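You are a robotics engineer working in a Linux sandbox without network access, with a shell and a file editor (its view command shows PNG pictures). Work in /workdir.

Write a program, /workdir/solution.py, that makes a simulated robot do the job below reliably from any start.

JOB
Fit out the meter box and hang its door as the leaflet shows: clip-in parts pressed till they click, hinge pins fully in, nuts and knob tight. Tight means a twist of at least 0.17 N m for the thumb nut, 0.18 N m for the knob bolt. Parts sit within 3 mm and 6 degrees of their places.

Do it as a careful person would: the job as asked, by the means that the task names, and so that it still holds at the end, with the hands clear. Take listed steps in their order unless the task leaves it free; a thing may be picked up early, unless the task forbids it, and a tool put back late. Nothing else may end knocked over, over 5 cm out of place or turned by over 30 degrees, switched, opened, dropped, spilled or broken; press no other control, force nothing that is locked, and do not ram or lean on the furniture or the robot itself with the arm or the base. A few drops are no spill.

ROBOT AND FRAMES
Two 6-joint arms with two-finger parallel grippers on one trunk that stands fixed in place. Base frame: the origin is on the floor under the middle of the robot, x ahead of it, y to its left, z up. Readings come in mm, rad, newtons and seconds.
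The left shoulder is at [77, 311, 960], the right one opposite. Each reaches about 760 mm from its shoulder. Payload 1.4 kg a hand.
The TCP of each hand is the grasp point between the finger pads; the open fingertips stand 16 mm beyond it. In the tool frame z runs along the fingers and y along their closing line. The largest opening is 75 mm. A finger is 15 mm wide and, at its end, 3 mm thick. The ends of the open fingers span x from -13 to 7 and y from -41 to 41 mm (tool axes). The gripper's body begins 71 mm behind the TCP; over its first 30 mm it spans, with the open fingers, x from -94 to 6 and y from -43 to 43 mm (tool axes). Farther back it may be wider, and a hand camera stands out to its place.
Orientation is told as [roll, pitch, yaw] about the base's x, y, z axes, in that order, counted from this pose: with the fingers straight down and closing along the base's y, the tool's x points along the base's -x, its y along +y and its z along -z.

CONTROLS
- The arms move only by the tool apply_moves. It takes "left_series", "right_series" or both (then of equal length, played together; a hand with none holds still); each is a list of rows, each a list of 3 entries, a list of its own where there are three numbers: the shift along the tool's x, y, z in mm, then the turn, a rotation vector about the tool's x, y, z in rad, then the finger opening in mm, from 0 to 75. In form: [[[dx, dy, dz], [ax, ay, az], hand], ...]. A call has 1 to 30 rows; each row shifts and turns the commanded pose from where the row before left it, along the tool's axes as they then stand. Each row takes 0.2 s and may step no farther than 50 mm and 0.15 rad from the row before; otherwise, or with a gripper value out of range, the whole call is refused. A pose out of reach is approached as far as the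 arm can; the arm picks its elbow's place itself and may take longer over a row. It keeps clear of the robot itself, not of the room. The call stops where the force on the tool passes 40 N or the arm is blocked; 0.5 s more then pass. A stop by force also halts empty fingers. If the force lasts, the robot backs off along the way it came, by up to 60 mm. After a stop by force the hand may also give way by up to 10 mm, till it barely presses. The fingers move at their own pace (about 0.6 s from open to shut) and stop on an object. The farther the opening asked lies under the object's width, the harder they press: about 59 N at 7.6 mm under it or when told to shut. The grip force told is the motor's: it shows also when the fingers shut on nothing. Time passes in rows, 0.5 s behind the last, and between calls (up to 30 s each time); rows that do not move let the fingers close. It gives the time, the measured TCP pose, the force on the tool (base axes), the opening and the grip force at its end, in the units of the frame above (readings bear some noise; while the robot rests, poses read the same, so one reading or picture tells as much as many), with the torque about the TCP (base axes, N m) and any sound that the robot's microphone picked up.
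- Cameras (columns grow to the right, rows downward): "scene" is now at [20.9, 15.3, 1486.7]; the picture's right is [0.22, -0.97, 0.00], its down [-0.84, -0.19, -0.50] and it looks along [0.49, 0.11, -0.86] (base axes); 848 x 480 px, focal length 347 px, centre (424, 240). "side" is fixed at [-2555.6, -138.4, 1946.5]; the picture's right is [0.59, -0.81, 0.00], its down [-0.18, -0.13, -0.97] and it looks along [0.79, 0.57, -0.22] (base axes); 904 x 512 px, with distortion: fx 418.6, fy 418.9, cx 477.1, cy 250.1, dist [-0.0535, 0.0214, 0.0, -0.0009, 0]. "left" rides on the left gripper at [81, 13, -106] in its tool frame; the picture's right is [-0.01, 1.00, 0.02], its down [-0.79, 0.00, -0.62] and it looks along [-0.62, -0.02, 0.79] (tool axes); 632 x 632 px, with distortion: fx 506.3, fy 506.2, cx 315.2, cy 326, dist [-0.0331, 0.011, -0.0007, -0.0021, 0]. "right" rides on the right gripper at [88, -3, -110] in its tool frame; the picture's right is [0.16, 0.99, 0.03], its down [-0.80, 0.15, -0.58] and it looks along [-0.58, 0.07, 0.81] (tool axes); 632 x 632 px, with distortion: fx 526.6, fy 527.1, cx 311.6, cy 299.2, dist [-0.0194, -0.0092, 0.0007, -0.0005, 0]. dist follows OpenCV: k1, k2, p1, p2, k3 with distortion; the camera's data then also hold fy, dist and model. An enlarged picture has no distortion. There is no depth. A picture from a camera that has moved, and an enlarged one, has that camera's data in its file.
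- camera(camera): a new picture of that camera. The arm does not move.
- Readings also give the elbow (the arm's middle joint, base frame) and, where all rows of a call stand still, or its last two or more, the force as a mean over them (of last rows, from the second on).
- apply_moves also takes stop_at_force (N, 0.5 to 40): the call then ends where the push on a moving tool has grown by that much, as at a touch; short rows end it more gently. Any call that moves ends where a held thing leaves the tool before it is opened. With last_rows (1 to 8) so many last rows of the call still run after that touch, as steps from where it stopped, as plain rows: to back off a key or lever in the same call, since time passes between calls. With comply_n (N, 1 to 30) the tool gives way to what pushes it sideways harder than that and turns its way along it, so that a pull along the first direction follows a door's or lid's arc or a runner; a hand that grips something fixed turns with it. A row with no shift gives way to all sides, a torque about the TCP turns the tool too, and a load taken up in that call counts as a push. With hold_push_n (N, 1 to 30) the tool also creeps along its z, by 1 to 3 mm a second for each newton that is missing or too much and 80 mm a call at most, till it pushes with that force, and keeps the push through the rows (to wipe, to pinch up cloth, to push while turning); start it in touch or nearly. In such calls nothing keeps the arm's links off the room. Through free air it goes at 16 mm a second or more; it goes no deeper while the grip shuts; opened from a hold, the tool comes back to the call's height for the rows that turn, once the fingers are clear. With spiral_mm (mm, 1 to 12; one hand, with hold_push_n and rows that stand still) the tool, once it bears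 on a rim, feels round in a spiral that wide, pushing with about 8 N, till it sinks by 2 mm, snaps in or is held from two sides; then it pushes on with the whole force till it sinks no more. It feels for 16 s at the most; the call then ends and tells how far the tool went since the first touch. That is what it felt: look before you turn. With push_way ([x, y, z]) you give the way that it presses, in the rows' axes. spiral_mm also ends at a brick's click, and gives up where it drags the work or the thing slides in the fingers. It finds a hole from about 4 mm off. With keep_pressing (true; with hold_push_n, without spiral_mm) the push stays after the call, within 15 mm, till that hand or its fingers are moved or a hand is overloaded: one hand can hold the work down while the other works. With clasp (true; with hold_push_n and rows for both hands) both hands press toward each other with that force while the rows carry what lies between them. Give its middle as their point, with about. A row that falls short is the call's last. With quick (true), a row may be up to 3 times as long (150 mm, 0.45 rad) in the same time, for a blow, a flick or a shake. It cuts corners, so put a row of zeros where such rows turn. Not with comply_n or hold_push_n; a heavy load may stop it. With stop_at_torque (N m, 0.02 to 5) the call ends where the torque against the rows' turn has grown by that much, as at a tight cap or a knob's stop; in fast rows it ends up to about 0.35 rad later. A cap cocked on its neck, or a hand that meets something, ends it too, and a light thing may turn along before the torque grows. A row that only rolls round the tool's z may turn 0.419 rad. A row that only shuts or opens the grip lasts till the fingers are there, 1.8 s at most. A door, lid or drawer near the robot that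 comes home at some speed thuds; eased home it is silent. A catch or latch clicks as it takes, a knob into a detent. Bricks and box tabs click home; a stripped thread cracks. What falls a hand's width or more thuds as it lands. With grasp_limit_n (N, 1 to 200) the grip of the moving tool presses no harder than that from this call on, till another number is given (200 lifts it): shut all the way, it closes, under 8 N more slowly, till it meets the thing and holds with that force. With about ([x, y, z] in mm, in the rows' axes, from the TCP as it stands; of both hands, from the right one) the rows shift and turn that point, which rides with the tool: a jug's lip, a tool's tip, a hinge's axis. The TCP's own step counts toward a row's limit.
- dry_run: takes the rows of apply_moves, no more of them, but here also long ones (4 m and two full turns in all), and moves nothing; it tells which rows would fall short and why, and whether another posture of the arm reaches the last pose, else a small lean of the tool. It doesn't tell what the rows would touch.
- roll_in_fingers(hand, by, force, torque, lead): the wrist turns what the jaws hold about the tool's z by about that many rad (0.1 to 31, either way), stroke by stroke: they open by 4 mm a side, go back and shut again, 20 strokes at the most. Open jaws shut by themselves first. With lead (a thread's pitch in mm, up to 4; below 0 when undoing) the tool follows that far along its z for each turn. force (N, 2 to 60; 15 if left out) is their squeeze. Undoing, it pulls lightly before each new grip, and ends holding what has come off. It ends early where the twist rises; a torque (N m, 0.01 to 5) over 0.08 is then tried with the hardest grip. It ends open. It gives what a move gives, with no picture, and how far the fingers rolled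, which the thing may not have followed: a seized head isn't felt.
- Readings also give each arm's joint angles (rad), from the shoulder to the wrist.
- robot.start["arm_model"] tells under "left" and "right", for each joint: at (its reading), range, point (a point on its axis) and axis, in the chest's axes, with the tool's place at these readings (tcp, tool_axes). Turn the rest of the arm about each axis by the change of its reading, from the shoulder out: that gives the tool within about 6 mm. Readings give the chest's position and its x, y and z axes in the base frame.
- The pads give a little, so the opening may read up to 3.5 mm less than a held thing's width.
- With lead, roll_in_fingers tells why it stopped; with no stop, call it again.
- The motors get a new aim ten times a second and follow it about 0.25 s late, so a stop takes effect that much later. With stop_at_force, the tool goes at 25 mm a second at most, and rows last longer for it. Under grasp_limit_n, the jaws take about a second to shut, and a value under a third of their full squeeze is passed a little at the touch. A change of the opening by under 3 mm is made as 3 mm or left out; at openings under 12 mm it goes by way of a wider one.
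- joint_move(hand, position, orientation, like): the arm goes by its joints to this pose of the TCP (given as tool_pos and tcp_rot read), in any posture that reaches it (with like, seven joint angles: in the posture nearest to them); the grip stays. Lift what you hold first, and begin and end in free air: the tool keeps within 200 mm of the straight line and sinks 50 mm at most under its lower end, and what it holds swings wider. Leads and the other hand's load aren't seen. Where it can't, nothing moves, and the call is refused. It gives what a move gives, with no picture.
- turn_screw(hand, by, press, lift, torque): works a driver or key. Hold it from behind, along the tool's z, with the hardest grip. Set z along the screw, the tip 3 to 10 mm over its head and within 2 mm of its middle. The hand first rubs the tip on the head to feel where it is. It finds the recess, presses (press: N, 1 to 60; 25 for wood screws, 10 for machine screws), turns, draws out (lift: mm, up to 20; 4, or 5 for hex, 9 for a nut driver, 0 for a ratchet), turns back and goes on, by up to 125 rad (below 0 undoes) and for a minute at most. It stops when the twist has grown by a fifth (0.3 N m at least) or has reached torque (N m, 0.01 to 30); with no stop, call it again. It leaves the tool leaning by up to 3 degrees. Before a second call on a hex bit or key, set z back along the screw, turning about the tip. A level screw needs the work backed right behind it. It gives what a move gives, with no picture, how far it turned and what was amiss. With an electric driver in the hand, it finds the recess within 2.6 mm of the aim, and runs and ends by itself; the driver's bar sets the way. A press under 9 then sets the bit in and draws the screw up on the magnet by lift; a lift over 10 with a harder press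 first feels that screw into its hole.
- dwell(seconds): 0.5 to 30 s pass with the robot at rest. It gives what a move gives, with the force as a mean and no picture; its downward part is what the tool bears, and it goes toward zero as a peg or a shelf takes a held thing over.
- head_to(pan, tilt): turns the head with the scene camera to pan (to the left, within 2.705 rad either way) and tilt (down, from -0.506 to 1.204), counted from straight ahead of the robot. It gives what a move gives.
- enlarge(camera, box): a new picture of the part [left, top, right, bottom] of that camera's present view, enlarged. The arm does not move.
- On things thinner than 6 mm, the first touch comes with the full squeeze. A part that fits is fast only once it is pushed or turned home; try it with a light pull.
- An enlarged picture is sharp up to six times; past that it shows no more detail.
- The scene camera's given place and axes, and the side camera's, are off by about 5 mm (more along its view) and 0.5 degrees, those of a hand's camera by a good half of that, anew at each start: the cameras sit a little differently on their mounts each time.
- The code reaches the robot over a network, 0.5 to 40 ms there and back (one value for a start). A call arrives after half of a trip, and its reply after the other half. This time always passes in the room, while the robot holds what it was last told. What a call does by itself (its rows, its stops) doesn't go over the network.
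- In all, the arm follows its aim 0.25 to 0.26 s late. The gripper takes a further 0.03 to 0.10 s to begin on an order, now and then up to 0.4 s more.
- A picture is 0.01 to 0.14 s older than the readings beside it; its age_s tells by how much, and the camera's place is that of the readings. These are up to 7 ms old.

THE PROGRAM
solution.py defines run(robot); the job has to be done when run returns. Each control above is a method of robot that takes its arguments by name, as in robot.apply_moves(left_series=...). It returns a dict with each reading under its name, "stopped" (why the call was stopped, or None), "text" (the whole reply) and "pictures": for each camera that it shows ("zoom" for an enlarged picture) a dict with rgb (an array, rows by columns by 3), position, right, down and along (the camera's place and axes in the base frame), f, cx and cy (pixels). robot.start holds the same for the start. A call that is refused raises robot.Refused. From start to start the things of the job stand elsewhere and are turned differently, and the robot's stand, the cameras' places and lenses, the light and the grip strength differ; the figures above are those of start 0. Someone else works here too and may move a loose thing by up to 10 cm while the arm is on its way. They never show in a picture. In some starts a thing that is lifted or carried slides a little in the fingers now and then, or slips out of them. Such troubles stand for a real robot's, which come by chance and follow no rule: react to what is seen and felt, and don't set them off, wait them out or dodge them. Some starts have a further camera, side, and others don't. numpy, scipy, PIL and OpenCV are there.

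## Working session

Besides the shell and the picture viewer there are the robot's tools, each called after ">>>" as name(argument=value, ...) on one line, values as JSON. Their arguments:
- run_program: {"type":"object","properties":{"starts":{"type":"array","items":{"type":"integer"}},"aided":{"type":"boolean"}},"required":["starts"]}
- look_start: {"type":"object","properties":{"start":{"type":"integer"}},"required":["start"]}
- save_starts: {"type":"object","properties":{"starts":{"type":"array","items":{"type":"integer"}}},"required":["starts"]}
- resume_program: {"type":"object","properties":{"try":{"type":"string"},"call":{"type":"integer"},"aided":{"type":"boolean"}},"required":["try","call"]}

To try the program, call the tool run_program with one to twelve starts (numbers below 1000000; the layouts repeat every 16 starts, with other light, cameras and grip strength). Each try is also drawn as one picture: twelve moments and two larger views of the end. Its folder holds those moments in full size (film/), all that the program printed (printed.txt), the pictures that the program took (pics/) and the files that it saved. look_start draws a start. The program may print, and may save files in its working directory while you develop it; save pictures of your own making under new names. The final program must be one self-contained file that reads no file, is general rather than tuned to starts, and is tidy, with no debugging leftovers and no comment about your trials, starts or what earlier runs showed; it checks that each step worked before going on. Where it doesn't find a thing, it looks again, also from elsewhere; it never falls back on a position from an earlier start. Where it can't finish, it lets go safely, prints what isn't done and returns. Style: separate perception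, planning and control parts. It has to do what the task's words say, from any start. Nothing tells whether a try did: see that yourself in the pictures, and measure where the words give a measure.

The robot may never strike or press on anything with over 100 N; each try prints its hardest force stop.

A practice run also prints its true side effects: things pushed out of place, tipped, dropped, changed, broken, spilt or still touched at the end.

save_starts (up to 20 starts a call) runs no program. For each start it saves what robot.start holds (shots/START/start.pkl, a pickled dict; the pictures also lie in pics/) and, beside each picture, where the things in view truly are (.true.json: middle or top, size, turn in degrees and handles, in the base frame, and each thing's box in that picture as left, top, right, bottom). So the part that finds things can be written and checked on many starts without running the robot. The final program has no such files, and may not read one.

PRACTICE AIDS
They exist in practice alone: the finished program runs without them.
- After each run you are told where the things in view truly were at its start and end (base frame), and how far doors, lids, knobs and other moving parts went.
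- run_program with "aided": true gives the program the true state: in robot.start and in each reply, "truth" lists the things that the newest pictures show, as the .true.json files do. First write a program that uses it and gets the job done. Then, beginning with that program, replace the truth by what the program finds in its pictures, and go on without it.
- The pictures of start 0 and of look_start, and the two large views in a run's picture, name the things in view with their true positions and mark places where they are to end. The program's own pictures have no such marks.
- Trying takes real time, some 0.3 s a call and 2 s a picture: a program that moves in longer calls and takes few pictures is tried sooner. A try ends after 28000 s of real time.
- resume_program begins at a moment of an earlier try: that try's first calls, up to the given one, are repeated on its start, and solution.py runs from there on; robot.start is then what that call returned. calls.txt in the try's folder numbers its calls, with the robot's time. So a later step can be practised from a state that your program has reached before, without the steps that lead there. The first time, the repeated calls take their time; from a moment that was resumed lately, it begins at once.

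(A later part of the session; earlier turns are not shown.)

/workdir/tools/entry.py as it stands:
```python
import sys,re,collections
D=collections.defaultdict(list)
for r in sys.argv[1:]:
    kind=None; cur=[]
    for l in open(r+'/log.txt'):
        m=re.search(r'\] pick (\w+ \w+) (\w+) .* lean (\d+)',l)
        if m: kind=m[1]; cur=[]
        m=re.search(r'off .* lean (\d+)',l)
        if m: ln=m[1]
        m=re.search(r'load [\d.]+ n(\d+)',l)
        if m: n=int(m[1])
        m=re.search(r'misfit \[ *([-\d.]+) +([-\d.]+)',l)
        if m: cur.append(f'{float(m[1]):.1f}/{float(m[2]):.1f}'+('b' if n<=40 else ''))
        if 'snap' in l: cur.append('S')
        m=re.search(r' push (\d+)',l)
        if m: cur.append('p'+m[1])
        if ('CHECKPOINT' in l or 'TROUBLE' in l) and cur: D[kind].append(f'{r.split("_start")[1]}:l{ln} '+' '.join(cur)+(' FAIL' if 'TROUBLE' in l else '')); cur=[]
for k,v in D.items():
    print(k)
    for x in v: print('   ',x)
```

```bash
cd /workdir && cat src/c_models.py src/e_recognise.py
```

```text
# ======================================================================================
# The kit's parts at full size (a kit is some percent larger or smaller as a whole).
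# Each part's frame has the box's axes once it is fitted: x right, y back, z up.
# ======================================================================================

ALONG_X = pose(rotation=rot(Y * math.pi / 2))
BENCH_TOP, BOARD_TOP, FLOOR, RAIL_TOP, RIM = -25.8, -11.7, 2.3, 7.8, 59.9
BOARD_X, BOARD_Y, BENCH_HALF, BENCH_FRONT = (-459.6, 459.6), (-195.2, 154.4), 575.0, -231.0
STUDS = ((-92.0, -10.0), (92.0, -10.0))
CABLE_HOLES, EARTH_HOLE = ((-88.0, -67.0), (88.0, -67.0)), (-42.0, -67.0)
KNOB_HOLE, HINGE_Y, HINGE_Z, HINGE_END = (0.0, -83.0), 112.0, 62.0, 134.0
RACK = np.array([-381.8, -141.35, BOARD_TOP])
PINS_IN_RACK = [pose(RACK + (30.5, y, 21.8), rot(-Y * math.pi / 2)) for y in (-24, 24)]
KNOB_IN_RACK = pose(RACK + (59.0, 0.0, 12.2), rot(Z * math.pi / 8))
FUSE_BASES, BASE_FLOOR = ((30.8, 25.5), (62.8, 25.5), (94.8, 25.5)), 10.7
SWITCH_FRAME, METER_FRAME, LINK_FRAME = (-89.1, 26.5), (-29.05, 2.4), (36.75, -37.55)
CUT_OUT, DOOR_TOP = (-29.0, 45.9), 13.55


def box_items():
    items = fence((0, 0), (260.8, 200.8), 1.6, (FLOOR, RIM), "steel") + [block(264, 204, (0, FLOOR), "steel")]
    items += [block(228.3, (y - 6.6, y + 6.6), (FLOOR, RAIL_TOP), "steel", weight=0.5) for y in (-10.1, 67.5)]
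    items += [drum(2.9, (RAIL_TOP, 22.0), "steel", at, 12) for at in STUDS]
    items += [Mark(circle(8.3, FLOOR, at), "hole") for at in CABLE_HOLES]
    items += [Mark(circle(5.8, FLOOR, EARTH_HOLE), "hole"), Mark(circle(3.1, RIM + 0.2, KNOB_HOLE, 12), "hole"),
              block(22.2, (-100.4, -73.0), (53.0, RIM + 0.2), "steel")]
    for side, ends in itertools.product((-1, 1), ((92.0, 104.0), (122.0, HINGE_END))):
        items.append(drum(5.25, sorted(side * np.array(ends)), "steel", (-HINGE_Z, HINGE_Y), 16).moved(ALONG_X))
    return items


def board_items():
    items = [block(BOARD_X, BOARD_Y, (BENCH_TOP, BOARD_TOP), "wood")]
    for side in (-1, 1):
        for x, y in (((107, 151), (-108, -102)), ((132, 151), (-102, -81)), ((132, 151), (82, 110))):
            items.append(block(side * np.array(x), y, (BOARD_TOP, 7), "iron", weight=0))
    return items


def rack_items():
    items = [block((-42.8, 76.6), 83.5, (0, 7.7), "wood"), block((45, 73), 28, (7.7, 26.2), "wood")]
    for y in (-24, 24):
        items += [block((-9, 23), (y - 9, y + 9), (7.7, 19.8), "wood"),
                  block((-9, 23), (y - 9, y - 2.4), (19.8, 24), "wood"),
                  block((-9, 23), (y + 2.4, y + 9), (19.8, 24), "wood"),
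                  block((-28, -16.7), (y - 2.7, y + 2.7), (7.7, 16.3), "wood")]
    return [item.moved(pose(RACK)) for item in items]


def fuse_board_items():
    items = [block(240, 123, (0, 4.1), "brown", bevel=0.5)]
    items += [Mark(circle(3.55, 4.1, (x, -37.5), 12), "hole") for x, _ in STUDS]
    for at, size in ((SWITCH_FRAME, (18.7, 54.9)), (METER_FRAME, (52.7, 92.7)), (LINK_FRAME, (44.7, 16.8))):
        items += fence(at, size, 3.0, (4.1, 9.1), "black")
    for at in FUSE_BASES:
        items += fence(at, (14.55, 42.5), 4.85, (BASE_FLOOR, 19.0), "white")
        items.append(block(24.25, 52.2, (4.1, BASE_FLOOR), "white").moved(pose((*at, 0))))
    return items


def door_items():
    x, y = CUT_OUT
    items = [block(271.3, 211.3, (0, DOOR_TOP), "steel"), block(68, (-17, -7), (33, 41.5), "steel", bevel=1.5),
             Mark(rectangle((x - 23.75, x + 23.75), (y - 18.75, y + 18.75), DOOR_TOP), "hole"),
             Mark(rectangle((31.7, 88.6), (27.3, 64.4), DOOR_TOP), "yellow"),
             Mark(circle(4.25, DOOR_TOP, KNOB_HOLE, 12), "hole")]
    for side in (-1, 1):
        strap = sorted((side * 105.2, side * 120.7))
        items += [block((side * 26, side * 34), (-17, -7), (DOOR_TOP, 33), "steel", bevel=1.0),
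                  block(strap, (85.3, 107.5), (DOOR_TOP, DOOR_TOP + 1.6), "steel"),
                  drum(5.25, strap, "steel", (-13.0, HINGE_Y), 16).moved(ALONG_X)]
    return items


def meter_items():
    return [block(51.8, 92, (0, 7.9), "black", bevel=0.8), block(51.5, (-14.9, 46), (7.9, 34.3), "black", bevel=2.0),
            block(42.9, (-42.9, -20), (7.9, 18.2), "black", bevel=0.7),
            Mark(rectangle(44.5, (-14.3, 42.0), 34.3), "white"), Mark(rectangle(37.2, (19.8, 34.65), 34.3), "ink"),
            *(Mark(circle(3.0, 18.2, (x, -31.3), 12), "brass") for x in (-15, -5, 5, 15))]


def grommet_items(radius, colour):
    spigot, recess = radius - 5.0, radius - 6.5
    return [drum((spigot - 1.3, spigot), (0, 1.6), colour, weight=0.6), drum(spigot, (1.6, 5.5), colour, weight=0.6),
            drum(radius, (5.5, 14.0), colour), drum((radius, recess), (14.0, 17.0), colour, weight=0.6),
            Mark(circle(recess, 17.0), "hole", weight=0)]


def nut_items():
    return [drum(7.0, (0, 6.0), "brass"), drum(11.6, (6.0, 16.0), "brass", sides=12),
            Mark(circle(3.1, 16.0), "hole"), Mark(circle(3.1, 0.0)[::-1], "hole")]


def carrier_items():
    return [block(14, 42, (0, 11.3), "white", bevel=0.6), block(14, 42, (11.3, 16.9), "ivory", bevel=1.5),
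            block(11, 30, (16.9, 31), "white", bevel=2.6)]


def link_items():
    return [block(44, 15.8, (0, 8.2), "black", bevel=1.0), block(39.8, 11.2, (8.2, 19.1), "brass", bevel=0.5),
            *(Mark(circle(3.25, 19.1, (x, 0), 12), "screw") for x in (-13, 0, 13))]


def switch_items():
    return [block(17.9, 54, (0, 23.9), "white", bevel=0.7), block(17.9, 28, (23.9, 33.1), "white", bevel=0.7),
            block(12, 5.8, (33.1, 39), "red", bevel=1.0)]


def pin_items():
    return [drum((0.4, 2.0), (0, 4.5), "steel", sides=12), drum(2.0, (4.5, 43.5), "steel", sides=12),
            drum(5.5, (43.5, 61.0), "steel")]


def window_items():
    return [*fence((0, 0), (40, 30), 3.4, (0, 4.0), "black"), *fence((0, 0), (40, 30), 8.0, (4.0, 12.7), "black")]


def knob_items():
    return [drum(15.0, (20.0, 32.0), "grey", sides=8, smooth=False, bevel=0.5), drum(8.0, (14.0, 20.0), "grey"),
            drum(2.8, (3.0, 14.0), "steel", sides=12), drum((1.2, 2.8), (0, 3.0), "steel", sides=12)]


BOX, BOARD, RACK_SHAPE = Shape(box_items(), 3.0), Shape(board_items(), 8.0), Shape(rack_items())
UP, DOWN, ON_X, ON_Y = [np.eye(3)], [rot(X * math.pi)], [rot(Y * math.pi / 2)], [rot(X * math.pi / 2)]


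def bench_relief(home, bodies):
    """The relief of some bodies on the bench; `home` is the box as it first stood there."""
    void = home.world(rectangle(3000, (BENCH_FRONT - 800, BENCH_FRONT - 45), BENCH_TOP))
    return Relief(void[0, 2], void, bodies)


class Kind:
    """A sort of part.

    `colour` tells it from the bench, `rests` are the ways it can lie, `folds` counts the turns about z that
    leave it alike, `holds` are the pairs of faces to take it by, `weight` is in newtons, and `leans` are the
    angles by which it may tilt at a step in the ground.
    """

    def __init__(self, name, items, colour, rests, folds, holds, weight=0.2, leans=(0.3, 0.6, 0.9)):
        self.name, self.colour, self.rests, self.holds = name, colour, rests, holds
        self.weight, self.leans = weight, leans
        self.round, self.large = folds >= 8, Shape(items, 0).radius > 100
        self.shape = Shape(items, 3.0 if self.large else 1.5)
        self.least_score = 0.2 if colour == "steel" and not self.large else 0.3
        self.stands = rests[:2] if len(rests) > 1 and abs(rests[1][2, 2]) < 0.1 else rests[:1]
        self.alike = np.array([pose(rotation=rot(Z * 2 * math.pi * k / folds)) for k in range(folds)])


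Hold = collections.namedtuple("Hold", "across width length z at", defaults=[(0, 0)])

CABLE_GROMMET = Kind("cable grommet", grommet_items(13.0, "black"), "black", UP + ON_X + DOWN, 24,
                     [Hold(X, 25.7, 9, (5.5, 14))])
EARTH_GROMMET = Kind("earth grommet", grommet_items(10.6, "green"), "green", UP + ON_X + DOWN, 24,
                     [Hold(X, 21.0, 9, (5.5, 14))])
FUSE_BOARD = Kind("fuse board", fuse_board_items(), "brown", UP, 1,
                  [Hold(Y, 52.2, 24, (4.1, 19), FUSE_BASES[0]), Hold(X, 4.85, 36, (11, 19), (21.1, 23)),
                   Hold(X, 36.85, 36, (11, 19), (37.1, 23))], 2.0, (0.12,))
NUT = Kind("thumb nut", nut_items(), "brass", UP + ON_X + DOWN, 12, [Hold(X, 22.5, 9, (6, 16))])
CARRIER = Kind("fuse carrier", carrier_items(), "white", UP + ON_X + DOWN + ON_Y, 2,
               [Hold(X, 11, 27, (18, 30)), Hold(Y, 30, 9, (18, 30)), Hold(Y, 42, 13, (0, 16)), Hold(X, 14, 40, (0, 16))])
LINK = Kind("neutral link", link_items(), "brass", UP + ON_Y + DOWN, 2,
            [Hold(Y, 11.2, 39, (8.2, 19)), Hold(X, 39.8, 11, (8.2, 19))], 0.4)
SWITCH = Kind("main switch", switch_items(), "white", UP + ON_X + ON_Y, 2,
              [Hold(X, 17.9, 28, (15, 33)), Hold(Y, 54, 17, (8, 23.9)), Hold(Y, 28, 17, (23.9, 33))], 0.5)
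METER = Kind("electric meter", meter_items(), "black", UP + ON_X + [ON_X[0].T], 1,
             [Hold(X, 51.5, 44, (12, 33), (0, 7)), Hold(Y, 60.9, 44, (19, 33), (0, 15.5))], 1.5)
COVER = Kind("terminal cover", [block(48.6, 28.6, (0, 15.9), "yellow", bevel=0.6)], "yellow", UP + ON_Y, 2,
             [Hold(X, 48.6, 28, (2, 15.9)), Hold(Y, 28.6, 48, (2, 15.9))])
DOOR = Kind("case door", door_items(), "steel", UP, 1,
            [Hold(Y, 10, 50, (33, 41.5), (0, -12)), Hold(X, 68, 10, (20, 41), (0, -12))], 4.5, (0.12,))
PIN = Kind("hinge pin", pin_items(), "steel", ON_X, 24, [Hold(X, 10.9, 7, (43.5, 61))])
KNOB = Kind("knob bolt", knob_items(), "grey", DOWN + ON_X + UP + [rot(Y * 62 * DEG)], 8,
            [Hold(X, 29.0, 11, (20, 32))], leans=(-0.15, 0.4, 0.8))
WINDOW = Kind("sight window", window_items(), "black", UP + DOWN, 2,
              [Hold(X, 56, 45, (4, 12.7)), Hold(Y, 46, 55, (4, 12.7))])


# ======================================================================================
# The gripper, in the tool's frame.
# ======================================================================================

FINGER_FRONT, FINGERTIP = 6.0, 16.5
FINGER_SECTIONS = (  # z, x of the back edge, then the inner and outer face's distance from the opening
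    (15.0, -6.2, -0.2, 2.55), (-11.5, -29.8, 0.7, 7.3), (-37.0, -54.3, 2.75, 17.9),
    (-51.0, -94.0, 4.0, 23.0), (-65.0, -94.0, 4.0, 24.0))


def finger_rings(opening, side):
    return [rectangle((back, FINGER_FRONT), (side * (opening / 2 + inner), side * (opening / 2 + outer)), z)
            for z, back, inner, outer in FINGER_SECTIONS]


@functools.lru_cache(maxsize=64)
def gripper_shape(opening):
    """What the gripper hides from a camera, and the outline of its fingers."""
    items = [block((-88, 7), 120, (-85, -64), "dark", weight=0), drum(29, (-200, -85), "dark", (-44, 0), 8, weight=0)]
    for side in (-1, 1):
        rings = finger_rings(opening, side)
        items += [Piece(rings[k + 1], rings[k], "dark", weight=float(k < 2)) for k in range(4)]
    shape = Shape(items, 1.5)
    shape.smooth[:] = True
    return shape


@functools.lru_cache(maxsize=256)
def gripper_balls(opening, camera=(90, 0, -118)):
    """Balls (x, y, z, radius) that cover the gripper and its camera, for checking clearances."""
    balls = []
    for side in (-1, 1):
        rings = finger_rings(opening, side)
        rings[0][:, 2] = FINGERTIP
        for k, (step, radius) in enumerate(((3.5, 0.0), (6.5, 1.0), (12.0, 3.0), (16.0, 4.0))):
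            for share in np.arange(0, 1, step / (rings[k][0, 2] - rings[k + 1][0, 2])):
                ring = rings[k] + share * (rings[k + 1] - rings[k])
                for a, b in zip(ring, np.roll(ring, -1, 0)):
                    count = math.ceil(norm(b - a) / (2 * step))
                    balls += [(*(a + (b - a) * i / count), radius) for i in range(count)]
    balls += [(x, y, -75, 13) for x in (-80, -60, -40, -20, -2) for y in (-33, -11, 11, 33)]
    balls += [(-44, 0, z, 33) for z in (-100, -125, -150, -175)] + [(-78, 0, -95, 22), (*camera, 17)]
    balls += [(*(np.array([-15, 0, camera[2]]) * (1 - t) + np.array(camera) * t), 8) for t in np.arange(0.1, 1, 0.1)]
    return np.array(balls, float)


# ======================================================================================
# Perception, part 2: finding the loose parts by colour and outline.
# ======================================================================================

SMALL = 62.0
LOOK_ALIKE = {"black": ("black", "grey", "iron", "hole", "ink"), "grey": ("black", "grey", "iron", "hole", "ink", "steel"),
              "white": ("white", "ivory", "steel"), "steel": ("white", "ivory", "steel")}


def ramp(value, none, full):
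    return np.clip((value - none) / (full - none), 0, 1)


def surroundings(values):
    """The median over a wide area round each pixel, for values between -3 and 3."""
    levels = np.clip(128 + 40 * values[::4, ::4], 0, 255).astype(np.uint8)
    return (cv2.resize(cv2.medianBlur(levels, 31), values.shape[::-1]).astype(np.float32) - 128) / 40


def colour_maps(view, grey):
    """For each of the kit's colours, how well each pixel has it; `grey` is how steel looks."""
    red, green, blue = cv2.split(np.log((view.rgb + np.float32(8)) / (grey + 8).astype(np.float32)))
    redness, yellowness, light = red - green, green - blue, green - surroundings(green)
    tint, golden = np.hypot(redness, yellowness), yellowness - np.maximum(surroundings(yellowness), 0.25)
    glint = ramp(light, 0.25, 0.5) * ramp(green, 0.5, 0.7) * ramp(yellowness, 0.1, 0.2)
    maps = {"black": ramp(light, -0.25, -0.55) * ramp(tint, 0.28, 0.14),
            "grey": ramp(tint, 0.24, 0.13) * ramp(light, 0.4, 0.1),
            "white": ramp(tint, 0.2, 0.11) * ramp(green, -0.5, 0.2),
            "steel": ramp(tint, 0.2, 0.11) * ramp(green, -1.0, -0.3),
            "green": ramp(redness, -0.15, -0.35),
            "yellow": ramp(golden, 0.25, 0.5) * ramp(green, -0.6, 0.0),
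            "brass": np.maximum(ramp(golden, 0.1, 0.3) * ramp(redness, -0.15, 0.0), glint),
            "brown": ramp(redness, 0.15, 0.28) * ramp(green, -0.25, -0.5)}
    return {**maps, "ivory": maps["white"], "iron": maps["black"]}


def silhouette(view, bodies):
    mask = np.zeros(view.size[::-1], np.uint8)
    for _, corners in layers(bodies):
        paint(mask, view.project(corners), 1)
    return mask


Guess = collections.namedtuple("Guess", "score body leaning doubt")


def best_first(guesses):
    return sorted(guesses, key=lambda guess: -guess.score)


class Finder:
    """Looks for parts in one view; `home` is where the box first stood on the bench."""

    def __init__(self, view, box, home, grey):
        self.view, self.box, self.home, self.ground = view, box, home, None
        self.coarse, self.coarser = view.reduced(2), view.reduced(6)
        self.colours = colour_maps(self.coarse, grey)

    def find(self, kind, count, known, ground):
        """The best guesses for up to `count` parts of a kind that lie on a relief, apart from the known bodies."""
        self.ground = ground
        guesses = [guess for site in self._sites(kind, 2 * count + 7, known) for guess in self._guesses(kind, site)]
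        guesses = best_first(guesses)[:8 + 6 * count]
        found = []
        for guess in best_first(self.refine(kind, g, known) for g in guesses if g.score > 0.35 * guesses[0].score):
            if len(found) < count and self._covered(guess.body, [other.body for other in found]) < 0.3:
                found.append(guess)
        return found

    def refine(self, kind, guess, known):
        """Fits a guess to the sharp picture, keeping it on the ground."""
        body = guess.body
        turn = min(2.5 / body.radius, 0.14)
        lean = max(turn, 0.1 * (not kind.large)) if guess.leaning else 0.004
        near = [other for other in known if other.distance(body.middle) < body.radius + 40]
        for share in (1.0, 0.3):
            fit = align([self.view], [body], share * spread([1.5, 1.5, 0.5], [lean, lean, turn]), None, near, 40)
            body = self._settled(body.at(fit.motion @ body.pose))
        score = fit.score * self._size_credit(body) * self._colour_share(kind, body, near)
        return guess._replace(score=score - guess.doubt - 0.12 * self._topples(body), body=body)

    def confirms(self, body, known):
        """Whether a body is still seen where it was, or would be hidden there."""
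        fit = align([self.view], [body], spread([2.0, 2.0, 0.5], min(1.5 / body.radius, 0.08)), None, known, 40)
        return fit.score > 0.33 or fit.samples < 25

    def _bench_mask(self, beyond):
        """Which pixels of the coarse view show the board or the bench, up to some way beyond the board's back."""
        pixels = np.moveaxis(np.indices(self.coarser.size[::-1])[::-1], 0, -1)
        points = self.coarser.at_height(pixels.reshape(-1, 2), self.box.world((0, 0, BOARD_TOP))[2])
        mask = np.zeros(len(points), bool)
        for body, half, front in ((self.box, BOARD_X[1] + 15, BOARD_Y[0] - 15), (self.home, BENCH_HALF, BENCH_FRONT - 10)):
            x, y, _ = body.local(points).T
            mask |= (np.abs(x) < half) & (y > front) & (y < BOARD_Y[1] + beyond)
        for body in self.view.blockers:
            mask &= ~body.hides(points, self.view.eye)
        return cv2.resize(mask.reshape(pixels.shape[:2]).astype(np.float32), self.coarse.size.tolist())

    def _sites(self, kind, count, known):
        """Pixels about which there is much of the kind's colour, and no known thing to account for it."""
        view, free = self.coarse, self._bench_mask(60 * kind.large)
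        alike = LOOK_ALIKE.get(kind.colour, (kind.colour,))
        for item, corners in layers([body for body in known if body.radius > SMALL], True):
            if item.colour != "wood":
                paint(free, view.project(corners), 0.3 * (item.colour not in alike))
        free *= 1 - cv2.dilate(silhouette(view, [body for body in known if body.radius <= SMALL]), None)
        middle = view.at_height(view.size * [0.5, 0.4], self.box.pose[2, 3])
        size = np.sort(kind.shape.high - kind.shape.low)[1] * self.box.scale * view.pixels_per_mm(middle)
        amount = self.colours[kind.colour] * free
        amount = cv2.blur(cv2.blur(amount, (int(size),) * 2), (7, 7)) - 0.6 * cv2.blur(amount, (int(3 * size),) * 2)
        enough = max(0.04, 0.2 * amount.max())
        for _ in range(count):
            _, most, _, site = cv2.minMaxLoc(amount)
            if most > enough:
                yield np.array(site, float)
                cv2.circle(amount, site, int(0.7 * size), 0.0, -1)

    def _guesses(self, kind, site):
        """The likeliest few ways in which a part might lie at a site."""
        view = self.coarser if kind.large else self.coarse
        spot = self.coarse.at_height(site, self.box.pose[2, 3] - 4)
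        radius = kind.shape.radius * self.box.scale

        def attempt(middle, rotation, reach, leaning, doubt):
            body = Body(kind.shape, pose(middle - rotation @ kind.shape.centroid * self.box.scale, rotation), self.box.scale)
            score, body = slide(view, body, math.ceil(reach * view.pixels_per_mm(spot)))
            return Guess(score * self._size_credit(body) - doubt / 2, body, leaning, doubt)

        guesses = best_first(attempt(spot, rotation, 5 + 0.3 * radius, leaning, doubt)
                             for rotation, leaning, doubt in self._attitudes(kind, spot, radius))
        best = [guess for guess in guesses if not guess.leaning][:4]
        for guess in [guess for guess in guesses if guess.leaning][:3]:
            for turn in itertools.product((0.25, 0.25, 0.12), (X, -X, Y, -Y, Z, -Z)):
                rotation = rot(turn[0] * turn[1] * (0.2 if kind.large else 1)) @ guess.body.pose[:3, :3]
                guess = best_first([guess, attempt(guess.body.world(kind.shape.centroid), rotation, 3, True, guess.doubt)])[0]
            best.append(guess)
        return [guess._replace(score=guess.score * self._colour_share(kind, guess.body)) for guess in best]

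    def _attitudes(self, kind, spot, radius):
        """Each way of lying flat, and of leaning where the ground has a step, with how unlikely it is."""
        ring = circle(1.0, 0.0, sides=48)
        heights = self.ground.height(spot + (radius + 12) * ring)
        axis = cross(unit((heights - heights.mean()) @ ring), Z)
        leans = (0.0, *kind.leans) if np.ptp(heights) > 5 else (0.0,)
        steps = 2 * round(min(max(0.9 * radius, 18), 72) / 2)
        for lean, (rank, rest) in itertools.product(leans, enumerate(kind.rests)):
            folds = len(kind.alike) if abs(rest[2, 2]) > 0.9 else 1
            doubt = 0.04 * (lean != 0) + 0.06 * (rank > 1 and not kind.round)
            for step in range(1 if folds >= 12 else math.ceil(steps / folds)):
                yield rot(lean * axis) @ rot(Z * 2 * math.pi * step / steps) @ rest, lean != 0, doubt

    def _settled(self, body):
        """The body moved along its line of sight to the lowest place where it is not sunk in the ground."""
        ray = body.middle - self.view.eye
        points = body.world(body.shape.points[thin_out(len(body.shape.points), 300)])
        shifts = np.arange(body.corners[:, 2].min() - self.ground.bench, -110, -0.5)[:, None] * ray / -ray[2]
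        moved = points + shifts[:, None]
        sunk = (self.ground.height(moved, -2) - moved[..., 2]).max(1)
        first = np.argmax(sunk < 0.5)
        return body.at(shifted(body.pose, shifts[first] + np.clip(sunk[first], 0, 0.5) * ray / ray[2]))

    def _topples(self, body):
        """From 0, where the body's middle lies over what bears it, to 1, where it lies well outside."""
        points = body.world(body.shape.points)
        gaps = points[:, 2] - self.ground.height(points, 2)
        feet = cv2.convexHull(points[gaps < max(gaps.min(), 0) + 2, :2].astype(np.float32))
        return float(ramp(-cv2.pointPolygonTest(feet, body.world(body.shape.centroid)[:2].tolist(), True), 1, 3))

    def _size_credit(self, body):
        """Favours a guess that accounts for more of the picture."""
        _, width, length = np.sort(body.shape.high - body.shape.low) * body.scale * self.view.pixels_per_mm(body.middle)
        return min(self.view.area(body) / (width * length), 1.0) ** 0.3

    def _patch(self, body):
        """The window of the coarse view round a body, and its corner."""
        pixels = self.coarse.project(body.corners)
        low = np.clip(pixels.min(0) - 6, 0, self.coarse.size - 2).astype(int)
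        high = np.clip(pixels.max(0) + 7, low + 1, self.coarse.size).astype(int)
        return (slice(low[1], high[1]), slice(low[0], high[0])), low

    def _colour_share(self, kind, body, others=()):
        """How well the colours bear a guess out: right ones inside, others round it, shade in holes, no second part."""
        window, corner = self._patch(body)
        names, light = ["outside", "any", "hole", *self.colours], self.coarse.rgb[window][..., 1] + 8.0
        labels = np.zeros(light.shape, np.uint8)
        for item, corners in layers([body], True):
            if isinstance(item, Piece) or body.pose[:3, :3] @ item.normal @ (self.view.eye - corners[0]) > 0:
                paint(labels, self.coarse.project(corners) - corner, names.index(item.colour) if item.colour in names else 1)
        right = sum(self.colours[names[k]][window][labels == k].sum() for k in np.unique(labels) if k > 2)
        ring = (cv2.dilate(labels, None, iterations=4) > 0) & (cv2.dilate(labels, None) == 0)
        spill = self.colours[kind.colour][window][ring].sum() / max(ring.sum(), 1)
        glare = light[labels == 2].mean() / light[labels > 0].mean() if kind.round and (labels == 2).any() else 0
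        taken = self._covered(body, [other for other in others if other.radius <= SMALL])
        return float(ramp(right / max((labels > 2).sum(), 1), 0, 0.65) * (1 - 0.7 * spill) * ramp(taken, 0.7, 0.25)
                     * (1 - 0.4 * ramp(glare, 0.98, 1.12)))

    def _covered(self, body, others):
        if not others:
            return 0.0
        own = silhouette(self.coarse, [body])
        return np.count_nonzero(own & silhouette(self.coarse, others)) / max(np.count_nonzero(own), 1)
```

```bash
cd /workdir && cat src/b_solids.py; cat tools/a_sights.py tools/a_lin.py tools/state.py tools/ed.py
```

```text
# ======================================================================================
# Solid models: things are unions of convex pieces, with flat marks drawn on them.
# ======================================================================================

class Piece:
    """A convex solid between two polygons of equal corner count, counter-clockwise from above."""

    def __init__(self, foot, top, colour, smooth=False, bevel=0.0, weight=1.0):
        self.corners = np.vstack([foot, top]).astype(float)
        self.colour, self.smooth, self.bevel, self.weight = colour, smooth, bevel, weight
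        n = self.sides = len(foot)
        self.faces = [[i, (i + 1) % n, n + (i + 1) % n, n + i] for i in range(n)]
        self.faces += [list(range(n - 1, -1, -1)), list(range(n, 2 * n))]
        areas = [cross(self.corners[f], np.roll(self.corners[f], -1, 0)).sum(0) for f in self.faces]
        centres = np.array([self.corners[f].mean(0) for f in self.faces])
        normals = unit(areas)
        normals *= np.sign(np.sum(normals * (centres - self.corners.mean(0)), 1))[:, None]
        self.planes = np.column_stack([normals, -np.sum(normals * centres, 1)])

    def edges(self):
        """Each edge as its two corners, its two faces and whether it shows only in outline."""
        n = self.sides
        for i in range(n):
            j = (i + 1) % n
            yield i, j, i, n, False
            yield n + i, n + j, i, n + 1, False
            yield j, n + j, i, j, self.smooth

    def moved(self, t):
        corners = apply(t, self.corners)
        return Piece(corners[:self.sides], corners[self.sides:], self.colour, self.smooth, self.bevel, self.weight)


class Mark:
    """A label or a hole's mouth: a flat polygon, seen from the side on which it runs counter-clockwise."""

    def __init__(self, corners, colour, weight=1.0):
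        self.corners, self.colour, self.weight = np.asarray(corners, float), colour, weight
        self.normal = unit(cross(self.corners, np.roll(self.corners, -1, 0)).sum(0))

    def moved(self, t):
        return Mark(apply(t, self.corners), self.colour, self.weight)


def span(extent):
    return (-extent / 2, extent / 2) if np.isscalar(extent) else tuple(sorted(extent))


def rectangle(x, y, z):
    (x0, x1), (y0, y1) = span(x), span(y)
    return np.array([[x0, y0, z], [x1, y0, z], [x1, y1, z], [x0, y1, z]], float)


def circle(radius, z, at=(0, 0), sides=20):
    angle = (np.arange(sides) + 0.5) * 2 * math.pi / sides
    return np.column_stack([at[0] + radius * np.cos(angle), at[1] + radius * np.sin(angle), np.full(sides, z)])


def block(x, y, z, colour, **looks):
    """A cuboid; x and y are either a range or a width about zero."""
    return Piece(rectangle(x, y, z[0]), rectangle(x, y, z[1]), colour, **looks)


def drum(radius, z, colour, at=(0, 0), sides=20, smooth=True, **looks):
    """An upright cylinder or prism; with two radii, a cone's stump."""
    lower, upper = (radius, radius) if np.isscalar(radius) else radius
    return Piece(circle(lower, z[0], at, sides), circle(upper, z[1], at, sides), colour, smooth, **looks)


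def fence(at, size, wall, z, colour, **looks):
    """Four walls round an opening of the given size."""
    (x0, x1), (y0, y1) = np.add(span(size[0]), at[0]), np.add(span(size[1]), at[1])
    return [block((x0 - wall, x1 + wall), (y0 - wall, y0), z, colour, **looks),
            block((x0 - wall, x1 + wall), (y1, y1 + wall), z, colour, **looks),
            block((x0 - wall, x0), (y0, y1), z, colour, **looks),
            block((x1, x1 + wall), (y0, y1), z, colour, **looks)]


class Shape:
    """Pieces and marks, with points sampled along those of their edges that can be seen."""

    def __init__(self, items, spacing=2.0):
        self.pieces = [item for item in items if isinstance(item, Piece)]
        self.marks = [item for item in items if isinstance(item, Mark)]
        self.planes = np.vstack([p.planes for p in self.pieces])
        self.first_plane = np.cumsum([0] + [len(p.planes) for p in self.pieces])[:-1]
        self.corners = np.vstack([item.corners for item in self.pieces + self.marks])
        self.low, self.high = self.corners.min(0), self.corners.max(0)
        self.middle = (self.low + self.high) / 2
        self.centroid = np.average([p.corners.mean(0) for p in self.pieces], 0,
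                                   [np.ptp(p.corners, axis=0).prod() for p in self.pieces])
        self.radius = float(np.linalg.norm(self.corners - self.middle, axis=1).max())
        if spacing:
            self._sample_edges(spacing)

    def distances(self, points):
        """Signed distance (a lower bound) from each point to each piece."""
        heights = points @ self.planes[:, :3].T + self.planes[:, 3]
        return np.maximum.reduceat(heights, self.first_plane, axis=-1)

    def blocks(self, points, eye):
        """Which of the points the shape hides from the eye."""
        hidden = np.zeros(len(points), bool)
        offset = self.middle - points
        ahead = np.maximum(np.sum(offset * unit(eye - points), 1), 0)
        near = np.flatnonzero(np.sum(offset ** 2, 1) - ahead ** 2 < self.radius ** 2 + 1)
        if len(near):
            start = (self.planes[:, :3] @ points[near].T + (self.planes[:, 3:] + 0.02)).astype(np.float32)
            climb = (self.planes[:, :3] @ eye + self.planes[:, 3]).astype(np.float32)[:, None] - start
            meet = -start / np.where(np.abs(climb) < 1e-6, np.float32(1e-6), climb)
            enter, leave = meet * (climb < 0), np.where(climb < 0, np.float32(1), meet)
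            for piece, first in zip(self.pieces, self.first_plane):
                own = slice(first, first + len(piece.planes))
                hidden[near] |= np.maximum(enter[own].max(0), 0) < np.minimum(leave[own].min(0), 1)
        return hidden

    def _sample_edges(self, spacing):
        rows, first = [], 0
        for item in self.pieces + self.marks:
            n = len(item.corners)
            if isinstance(item, Mark):
                edges = [(i, (i + 1) % n, item.normal, item.normal, False, 0.0) for i in range(n)]
            else:
                edges = [(a, b, item.planes[f, :3], item.planes[g, :3], smooth, item.bevel)
                         for a, b, f, g, smooth in item.edges()]
            for a, b, normal_a, normal_b, smooth, bevel in edges:
                length = norm(item.corners[a] - item.corners[b])
                count = max(1, round(length / spacing))
                weight = item.weight * min(1.0, 2 * length / spacing)
                rows += [(first + a, first + b, (k + 0.5) / count, *normal_a, *normal_b, smooth, bevel, weight)
                         for k in range(count) if weight and bevel < length * min(k + 0.5, count - k - 0.5) / count]
            first += n
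        rows = np.array(rows, float)
        ends, share = rows[:, :2].astype(int), rows[:, 2:3]
        points = self.corners[ends[:, 0]] * (1 - share) + self.corners[ends[:, 1]] * share
        keep, creases = self._real_edges(points, rows[:, 3:6], rows[:, 6:9])
        self.ends, self.share, self.points = ends[keep], share[keep], points[keep]
        self.tangents = unit(self.corners[self.ends[:, 1]] - self.corners[self.ends[:, 0]])
        self.normal_a, self.normal_b = rows[keep, 3:6], rows[keep, 6:9]
        self.smooth, self.bevel, self.weight = rows[keep, 9] > 0, rows[keep, 10], rows[keep, 11]
        self.crease = creases[keep]

    def _real_edges(self, points, normal_a, normal_b):
        """Drops edges that are buried, or that only join flush faces of one colour; flags inside corners."""
        cosine = np.sum(normal_a * normal_b, 1, keepdims=True)
        along_a, along_b = unit(cosine * normal_a - normal_b), unit(cosine * normal_b - normal_a)
        colours = np.array([p.colour for p in self.pieces] + [""])

        def colour_at(offset):
            distances = self.distances(points + offset)
            return colours[np.where(distances.min(1) < 0, distances.argmin(1), -1)]

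        own = colour_at(-0.03 * (normal_a + normal_b))
        on_a, on_b = colour_at(0.1 * along_a + 0.01 * normal_a), colour_at(0.1 * along_b + 0.01 * normal_b)
        covered = (on_a != "")[:, None]
        beyond, outward = np.where(covered, -along_b, -along_a), np.where(covered, normal_b, normal_a)
        under, over = colour_at(0.1 * beyond - 0.01 * outward), colour_at(0.1 * beyond + 0.01 * outward)
        joint = (on_a != "") != (on_b != "")
        mark = cosine[:, 0] > 0.9999
        keep = mark | ~((on_a != "") & (on_b != "") | joint & (under == own) & (over == ""))
        return keep, joint & (over != "") & ~mark


class Body:
    """A shape at a pose and scale."""

    def __init__(self, shape, place, scale=1.0):
        self.shape, self.pose, self.scale = shape, place, scale

    def at(self, place):
        return Body(self.shape, place, self.scale)

    def world(self, points):
        return apply(self.pose, np.asarray(points, float) * self.scale)

    def place(self, local):
        """The pose in the room of a pose given in the shape's own measures."""
        return pose(self.world(local[:3, 3]), self.pose[:3, :3] @ local[:3, :3])

    def local(self, points):
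        return (np.asarray(points, float) - self.pose[:3, 3]) @ self.pose[:3, :3] / self.scale

    @property
    def middle(self):
        return self.world(self.shape.middle)

    @property
    def radius(self):
        return self.shape.radius * self.scale

    @property
    def corners(self):
        return self.world(self.shape.corners)

    def distance(self, points):
        return self.shape.distances(self.local(points)).min(-1) * self.scale

    def hides(self, points, eye):
        return self.shape.blocks(self.local(points), self.local(eye))

    def visible_edges(self, eye, limit=math.inf):
        """Indices, positions and weights of the edge samples that show from the eye."""
        s = self.shape
        eye = self.local(eye)
        rays = unit(eye - s.points)
        face_a, face_b = np.sum(rays * s.normal_a, 1), np.sum(rays * s.normal_b, 1)
        outline = ((face_a > 0) != (face_b > 0)) & ~s.crease
        index = np.flatnonzero(np.where(s.smooth, outline, np.maximum(face_a, face_b) > 0.03))
        index = index[thin_out(len(index), limit)]
        index = index[~s.blocks(s.points[index], eye)]
        both = s.normal_a[index] + s.normal_b[index]
        across = unit(cross(rays[index], s.tangents[index]))
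        across *= np.sign(np.sum(across * both, 1))[:, None]
        bulge = np.where(outline[index, None], across, unit(both)) - both
        points = s.points[index] + (s.bevel * ~s.crease)[index, None] * bulge
        soft = (s.bevel[index] > 0) & ~outline[index]
        return index, self.world(points), s.weight[index] * np.where(soft | s.crease[index], 0.4, 1.0)



def paint(canvas, points, value):
    """Fills the convex outline of some points, given in pixels."""
    outline = cv2.convexHull(np.rint(np.clip(points, -1e4, 1e4) * 8).astype(np.int32))
    cv2.fillConvexPoly(canvas, outline, value, cv2.LINE_4, 3)


def layers(bodies, marks=False):
    """The bodies' pieces with their corners in the room, the lowest first."""
    items = [(item, body.world(item.corners)) for body in bodies
             for item in body.shape.pieces + (body.shape.marks if marks else [])]
    return sorted(items, key=lambda pair: round(pair[1][:, 2].max() + 0.5 * isinstance(pair[0], Mark), 2))


class Relief:
    """The height of whatever is uppermost, on a millimetre grid over the bench; `void` is the gap in front of it."""

    CORNER, SIZE = np.array([100, -800]), (900, 1700)

    def __init__(self, bench, void, bodies):
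        self.bench = bench
        heights = np.zeros(self.SIZE, np.int16)
        paint(heights, (void[:, :2] - self.CORNER)[:, ::-1], -1000)
        for _, corners in layers(bodies):
            paint(heights, (corners[:, :2] - self.CORNER)[:, ::-1], round(10 * (corners[:, 2].max() - bench)))
        self._grown = {0: heights}

    def grown(self, margin):
        """The heights with everything widened (or narrowed) by a whole number of millimetres."""
        if margin not in self._grown:
            nearest = max(m for m in self._grown if 0 <= m <= max(margin, 0))
            change, steps = cv2.dilate if margin > 0 else cv2.erode, abs(margin - nearest)
            square = round(0.41 * abs(margin)) - round(0.41 * nearest)
            cross = cv2.getStructuringElement(cv2.MORPH_CROSS, (3, 3))
            self._grown[margin] = change(change(self._grown[nearest], None, iterations=square), cross,
                                         iterations=steps - square)
        return self._grown[margin]

    def cells(self, points):
        row = np.clip(points[..., 0] + (0.5 - self.CORNER[0]), 0, self.SIZE[0] - 1).astype(np.int32)
        column = np.clip(points[..., 1] + (0.5 - self.CORNER[1]), 0, self.SIZE[1] - 1).astype(np.int32)
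        return row * self.SIZE[1] + column

    def height(self, points, margin=0):
        return self.bench + self.grown(margin).ravel()[self.cells(np.asarray(points))] / 10
from state import *
import re
run=sys.argv[1]; cps=sorted(int(re.findall(r'state(\d+)',f)[0]) for f in glob.glob(f'/workdir/runs/{run}/state*.pkl'))
H={}; out=[]
for n,f in picmap(run).items():
    hand=f.split('_')[-1][:-4]
    if hand not in HANDS: continue
    c=max([c for c in cps if c<=n] or [cps[0]])
    if c==cps[-2] and n>cps[-1]-60: continue
    if c not in H: H[c]=load(run,c)
    h=H[c]; w=h.world; cal=h.calibration; p=pic(run,n)
    read=solve_joints(hand,camera_pose(p)@inverse(cal.mounts[hand]))[0]
    tool=forward(hand,read+cal[hand,'offset']); v=View(p,tool@cal.mount(hand)); v.blockers=[Body(gripper_shape(25),tool)]
    firm,loose=w._firm_and_loose(); piv=tool[:3,3] if n>cps[0] else w.box.middle
    J=jacobian(hand,read); J[:3]+=cross(J[3:].T,piv-tool[:3,3]).T
    fit=align([v],firm,np.linalg.cholesky((J*(0.5*DEG)**2)@J.T+np.diag([1,1,1,1e-5,1e-5,1e-5])),piv,loose,200)
    out.append(dict(n=n,hand=hand,read=read,cp=cps.index(c),box=cal['box'].copy(),cam=inverse(fit.motion)@v.pose,piv=piv,info=fit.information,score=fit.score,samples=fit.samples,mount=cal.mounts[hand],twist=fit.twist))
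pickle.dump((out,[(c,H[c].calibration.state,np.sqrt(np.diag(H[c].calibration.covariance))) for c in H]),open(f'/workdir/data/sights_{run}.pkl','wb'))
print(run,len(out),sum(o['score']>.45 and o['samples']>100 for o in out))
import sys; RUNS=sys.argv[1:]; sys.argv=sys.argv[:1]
exec(open('a_batch.py').read())
def cols(s):
    hand,q,piv=s['hand'],s['read'],s['piv']; pts,ax,tool=joint_frames(hand,q); P=np.vstack([ARM_BASE[hand],pts,pts[-1]])
    def tw(a,p): return np.concatenate([cross(a,piv-p),a])
    def sh(a): return np.concatenate([a,0*a])
    J=np.array([tw(a,p) for a,p in zip(ax,P)]).T; i=HANDS.index(hand)
    def own(M): return np.hstack([M*(i==0),M*(i==1)])
    cam=tool@s['mount']; c0=s['box'][:3]
    links=[rot(q[0]*Z)@rot(a*Y) for a in np.cumsum([0,*q[1:4]])]; links+=[links[-1]@rot(q[4]*X)]
    C={'off':own(J*.05),'mount':own(np.array([sh(a)*3 for a in cam[:3,:3].T]+[tw(a,cam[:3,3])*.005 for a in cam[:3,:3].T]).T),
       'box':np.array([sh(a)*20 for a in(X,Y,Z)]+[tw(Z,c0)*.03]).T,'scale':sh(cam[:3,3]-c0)[:,None]*.01,'pull':np.array([sh(X)*3,sh(Y)*3,tw(Z,c0)*.005]).T*(s['cp']>0),
       'grav':J*s['g']*.01,'gain':own(J*q*.02),'flange':own(np.array([tw(a,pts[-1])*.03 for a in tool[:3,:2].T]).T),
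       'bend':own(np.array([tw(a,p)*.01 for L,p in zip([np.eye(3)]+links,P) for a in L.T]).T),
       'len':own(np.array([sh(a)*2 for L in links for a in L.T]).T),'base':own(np.array([sh(a)*4 for a in (X,Y,Z)]+[tw(a,P[0])*.01 for a in (X,Y)]).T),
       'focal':own(sh(cam[:3,2]*norm(cam[:3,3]-piv))[:,None]*.01)}
    for k in (1,2,3,4,6): C[f'sin{k}']=own(np.hstack([J*np.sin(k*q),J*np.cos(k*q)])*(.01 if k<2 else .004))
    return C,J
for run in RUNS:
    S,C=pickle.load(open(f'/workdir/data/sights_{run}.pkl','rb')); S=[s for s in S if s['score']>.45 and s['samples']>150 and not (run=='036_start0' and s['n']>1170)]
    for s in S:
        s['g']=grav(s['hand'],s['read']); s['W']=np.linalg.inv(np.linalg.cholesky(np.linalg.inv(s['info']+np.diag([1e-3]*3+[10]*3))+np.diag([1,1,1]+[.002**2]*3)))
    e,P,c=fit(S,['off'])
    for s,x in zip(S,e):
        i=HANDS.index(s['hand']); o=P['off'][6*i:6*i+6]; s['read']=s['read']+o; s['C'],J=cols(s); s['e']=x-J@o; Jp=J*np.array([.15,.08,.06,.06,.06,.06])*DEG
        s['W']=np.linalg.inv(np.linalg.cholesky(np.linalg.inv(s['info']+np.diag([1e-3]*3+[10]*3))+np.diag([.2]*3+[.0007**2]*3)+Jp@Jp.T))
    def go(model):
        A=np.array([s['W']@np.hstack([s['C'][m] for m in model]) for s in S]); b=np.array([s['W']@s['e'] for s in S]); w=np.ones(len(S))
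        for _ in range(4):
            Aw=(A*w[:,None,None]).reshape(-1,A.shape[2]); N=Aw.T@Aw+np.eye(A.shape[2]); x=np.linalg.solve(N,Aw.T@(b*w[:,None]).ravel()); r=((A@x-b)**2).sum(1); w=1/np.sqrt(np.maximum(r/15,1))
        return round(np.where(r<15,r,15+15*np.log(np.maximum(r,1e-9)/15)).sum()+x@x+np.linalg.slogdet(N)[1]),x
    model=['off','mount']; print(run,6*len(S),go(model)[0])
    for _ in range(5):
        t=sorted((go(model+[m])[0],m) for m in S[0]['C'] if m not in model); model.append(t[0][1]); k=S[0]['C'][t[0][1]].shape[1]; print('  ',t[:6],go(model)[1][-k:].round(1) if k<8 else '')
"""from state import *; h=load(run,n): a checkpoint, offline"""
import glob,sys
exec(compile(''.join(open(f).read() for f in sorted(glob.glob('/workdir/src/*.py')))+open('/workdir/exp/dev3.py').read(),'solution.py','exec'))
from sheet import sheet
import json
def log(*a): pass
def drawn(*a,**k): pass
class R0: start={'clock':0}; Refused=Exception
def load(run,n): return restore(R0,run,n)
def pic(run,n):
    f=glob.glob(f'/workdir/runs/{run}/pics/{n:03d}_*.png')[0]; p=json.load(open(f[:-3]+'json')); p['rgb']=cv2.imread(f)[:,:,::-1].copy(); return p
import functools
@functools.lru_cache(None)
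def picmap(run):
    c=[int(l.split()[0]) for l in open(f'/workdir/runs/{run}/calls.txt') if l.split()[-1] in('camera','enlarge')]
    f=sorted((x for x in glob.glob(f'/workdir/runs/{run}/pics/*.png') if not os.path.basename(x).startswith('000_')),key=lambda x:int(os.path.basename(x).split('_')[0]))
    assert len(c)>=len(f),(len(c),len(f))
    return dict(zip(c[len(c)-len(f):],f))
def pic(run,n):
    f=picmap(run)[n]; p=json.load(open(f[:-3]+'json')); p['rgb']=cv2.imread(f)[:,:,::-1].copy(); p['name']=f.split('_')[-1][:-4]; return p
def sub(f,a,b,n=1):
    f='/workdir/'+f; s=open(f).read(); assert a in s,(f,a); open(f,'w').write(s.replace(a,b,n))
def cut(f,a,b,new):
    """replace from the start of a up to (not including) b"""
    f='/workdir/'+f; s=open(f).read(); i=s.index(a); j=s.index(b,i+1) if b else len(s); open(f,'w').write(s[:i]+new+s[j:])
```

```bash
cd /workdir/tools && grep -n "def grav" -A8 a_batch.py; cat d_plan.py; export OMP_NUM_THREADS=1; python3 entry.py ../runs/036_start* | cut -c1-420
```

```text
3:def grav(hand,q):
4-    pts,ax,tool=joint_frames(hand,q); piv=np.vstack([ARM_BASE[hand],pts,pts[-1]])
5-    masses=[(1,1.3,(pts[0]+pts[1])/2),(2,0.9,(pts[1]+pts[2])/2),(3,0.45,pts[3]),(5,0.9,pts[3]+tool[:3,:3]@[5,0,70])]
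6-    return np.array([sum(m*9.81*ax[j]@cross(c-piv[j],-Z) for k,m,c in masses if k>=j) for j in range(6)])/1000
7-def fit(S,model):
8-    names={'box':5,'off':12,'mount':12,'pull':3,'grav':6,'base':12,'tilt':2,'gain':12,'len':3}; sig={'box':[20,20,20,.03,.01],'off':[.05]*12,'mount':[3,3,3.5,.005,.005,.005]*2,'pull':[3,3,.005],'grav':[.01]*6,'base':[3,3,3,.01,.01,.01]*2,'tilt':[.02]*2,'gain':[.03]*12,'len':[3]*3}
9-    sl={};k=0
10-    for m in model: sl[m]=slice(k,k+names[m]); k+=names[m]
11-    def res(x,raw=False):
from calib import *
import time
J=pickle.load(open('/workdir/data/jigs2.pkl','rb')); Fd=pickle.load(open('/workdir/data/found.pkl','rb'))
K={k.name:k for k,_ in KIT}
cams={h:(85,0,-110) for h in HANDS}; offs={h:np.zeros(6) for h in HANDS}
for n in [int(a) for a in sys.argv[1:]] or range(16):
    T,s,_=J[n]; home=Body(BOX,T,s); M=pose(-T[:3,1]*np.clip(T[0,3]-WORKING_DISTANCE,0,LONGEST_PULL)); T=M@T; box=Body(BOX,T,s); jig=[Body(x,T,s) for x in(BOX,BOARD,RACK_SHAPE)]
    parts=[Part(K[k],Body(K[k].shape,M@p,s)) for k,p in Fd[n] if k!='knob bolt']+[Part(k,Body(k.shape,box.place(p),s)) for k,p in zip((KNOB,PIN,PIN),[KNOB_IN_RACK]+PINS_IN_RACK)]; o=f'{n:2d} x{T[0,3]:4.0f} y{T[1,3]:4.0f}'; t0=time.time()
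    jig0=[b.at(home.pose) for b in jig]
    for p in parts: p.body=p.body.at(inverse(M)@p.body.pose)
    class H: world=type('W',(),dict(box=home,parts=parts))
    for p in Handler.strays(H):
        rel=bench_relief(home,jig0+[q.body for q in parts if q is not p]); P=Planner(p.kind,s,Space(rel,home,cams),offs); o+=' '+p.kind.name.split()[-1][:2]+':'
        for i in range(5):
            pl=resting_places(p.kind,home,rel,p.body.middle); t=P.first_transfer(p.body.pose,[x for x in pl if x[2,2]>.9],pl,HOVER*Z)
            if not t: o+='X'; break
            lean=lambda pl:math.acos(-(pl@t.grasp.tool)[2,2].clip(-1,1))/DEG
            o+=f'{t.grasp.hand[0].upper()}{lean(p.body.pose):.0f}>{lean(t.place):.0f}'; p.body=p.body.at(t.place)
            if t.final: break
    o+=' |'
    for p in parts: p.body=p.body.at(M@p.body.pose)
    for st in STEPS:
        kind=st.kind; seat=box.place(pose(st.seat,st.turn))
        p=min((p for p in parts if p.kind is kind and not p.fitted),key=lambda p:norm(p.body.middle-seat[:3,3])); goals=[seat]; o+=' '+kind.name.split()[-1][:2]+':'
        rel=bench_relief(home,jig+[q.body for q in parts if q is not p]); sp=Space(rel,home,cams); P=Planner(kind,s,sp,offs)
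        for i in range(5):
            t=P.first_transfer(p.body.pose,goals,wide_resting_places(kind,box,home,rel) if kind.large else resting_places(kind,box,rel,p.body.middle),(st.entry*s+18)*seat[:3,2])
            if not t: o+='X'; break
            lean=lambda pl:math.acos(-(pl@t.grasp.tool)[2,2].clip(-1,1))/DEG
            o+=f'{t.grasp.hand[0].upper()}{lean(p.body.pose):.0f}>{lean(t.place):.0f}'; p.body=p.body.at(t.place)
            if t.final: break
        p.body=p.body.at(seat); p.fitted=True
        if st.fastening=='thread':
            r=turning_stroke(kind,s,seat,sp,offs); o+=f'({r[0][0]}{len(r[1])*7.5-7.5:.0f}@{math.acos(-r[1][0][2,2].clip(-1,1))/DEG:.0f})' if r else '(X)'
    print(o,f'{time.time()-t0:.0f}s',flush=True)
cable grommet
    0:l1 1.6/0.2 p10 S p16
    0:l1 5.1/3.2 3.8/0.5 0.8/1.1 p10 p16 p22 p12 S p18
    2:l7 3.3/1.2 p10 p16 p22 S
    2:l0 0.9/0.5 S p10
    4:l1 5.3/1.5 0.7/0.7 p10 S p16
    4:l1 2.8/0.8 p10 p16 p22 S p12
earth grommet
    0:l1 0.3/0.9 p10 p16 S p22
    2:l0 4.5/2.2 -0.0/1.3 p10 S p16
    4:l1 S 0.3/0.3
fuse board
    0:l22 1.6/1.2 p7 0.4/1.2
    2:l14 0.2/1.0 p7 0.2/0.9
    4:l22 1.0/1.6 p7 0.2/1.1
thumb nut
    0:l9 11.2/2.8 4.5/0.3 4.5/0.3 FAIL
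    0:l7 5.3/0.2 5.2/0.4
    2:l7 5.3/0.7 5.3/0.7
    2:l1 4.7/1.1 4.7/1.1
    4:l15 6.1/0.4 6.1/0.4
    4:l8 6.4/0.8 6.4/0.8
fuse carrier
    0:l64 5.5/0.6b 4.5/0.5b p10 S p16
    0:l60 6.5/1.7b 7.0/2.1b 6.6/0.7b 6.1/1.7b 6.1/0.7b 6.2/1.2b 6.3/1.4b 6.3/0.1b 6.1/0.7b 6.0/0.6b 6.1/0.9b 6.1/0.6b FAIL
    0:l22 6.0/0.8 4.9/0.5 p10 S p16
    0:l33 4.8/0.7 p10 S p16
    2:l38 4.5/1.2 S p10
    2:l60 6.1/0.4b 6.0/0.3b 5.7/0.2b 5.7/0.6b 5.3/0.6b p10 p16 S p22
    4:l51 5.4/0.2b p10 S p16
    4:l17 7.8/8.1 3.4/1.1 p10 S p16
    4:l18 8.1/2.7 6.8/2.8 9.3/2.6 4.4/2.6 p10 S p16
neutral link
    0:l14 1.1/0.8 p10 S p16
    4:l8 0.8/0.7 p10 p16 S p22
main switch
    0:l16 1.0/1.9 p10 p16 p22 p12 S p18
    4:l30 1.2/1.6 p10 S p16
electric meter
    0:l30 3.8/3.5 4.3/4.1 0.8/1.0 p10 p16 S p22
    4:l31 1.2/1.1 p10 p16 S p22
terminal cover
    0:l29 1.1/1.9 p10 S p16
    4:l23 0.5/0.7 p10 p16 S p22
case door
    0:l7 2.7/0.9 p9 0.7/0.7
    4:l28 8.8/2.4 13.8/1.6 6.5/1.3 p9 0.1/1.5
hinge pin
    0:l31 25.4/0.9 p5 0.7/1.7b
    0:l34 37.9/3.3 p5 27.8/10.9 p8 25.9/23.1 p11 24.3/21.5 FAIL
    4:l47 41.7/1.5 27.0/0.2 p5 0.2/4.8b
    4:l49 26.4/1.0b p5 -2.6/1.1b
knob bolt
    4:l14 9.9/2.4 9.9/2.4 FAIL
```

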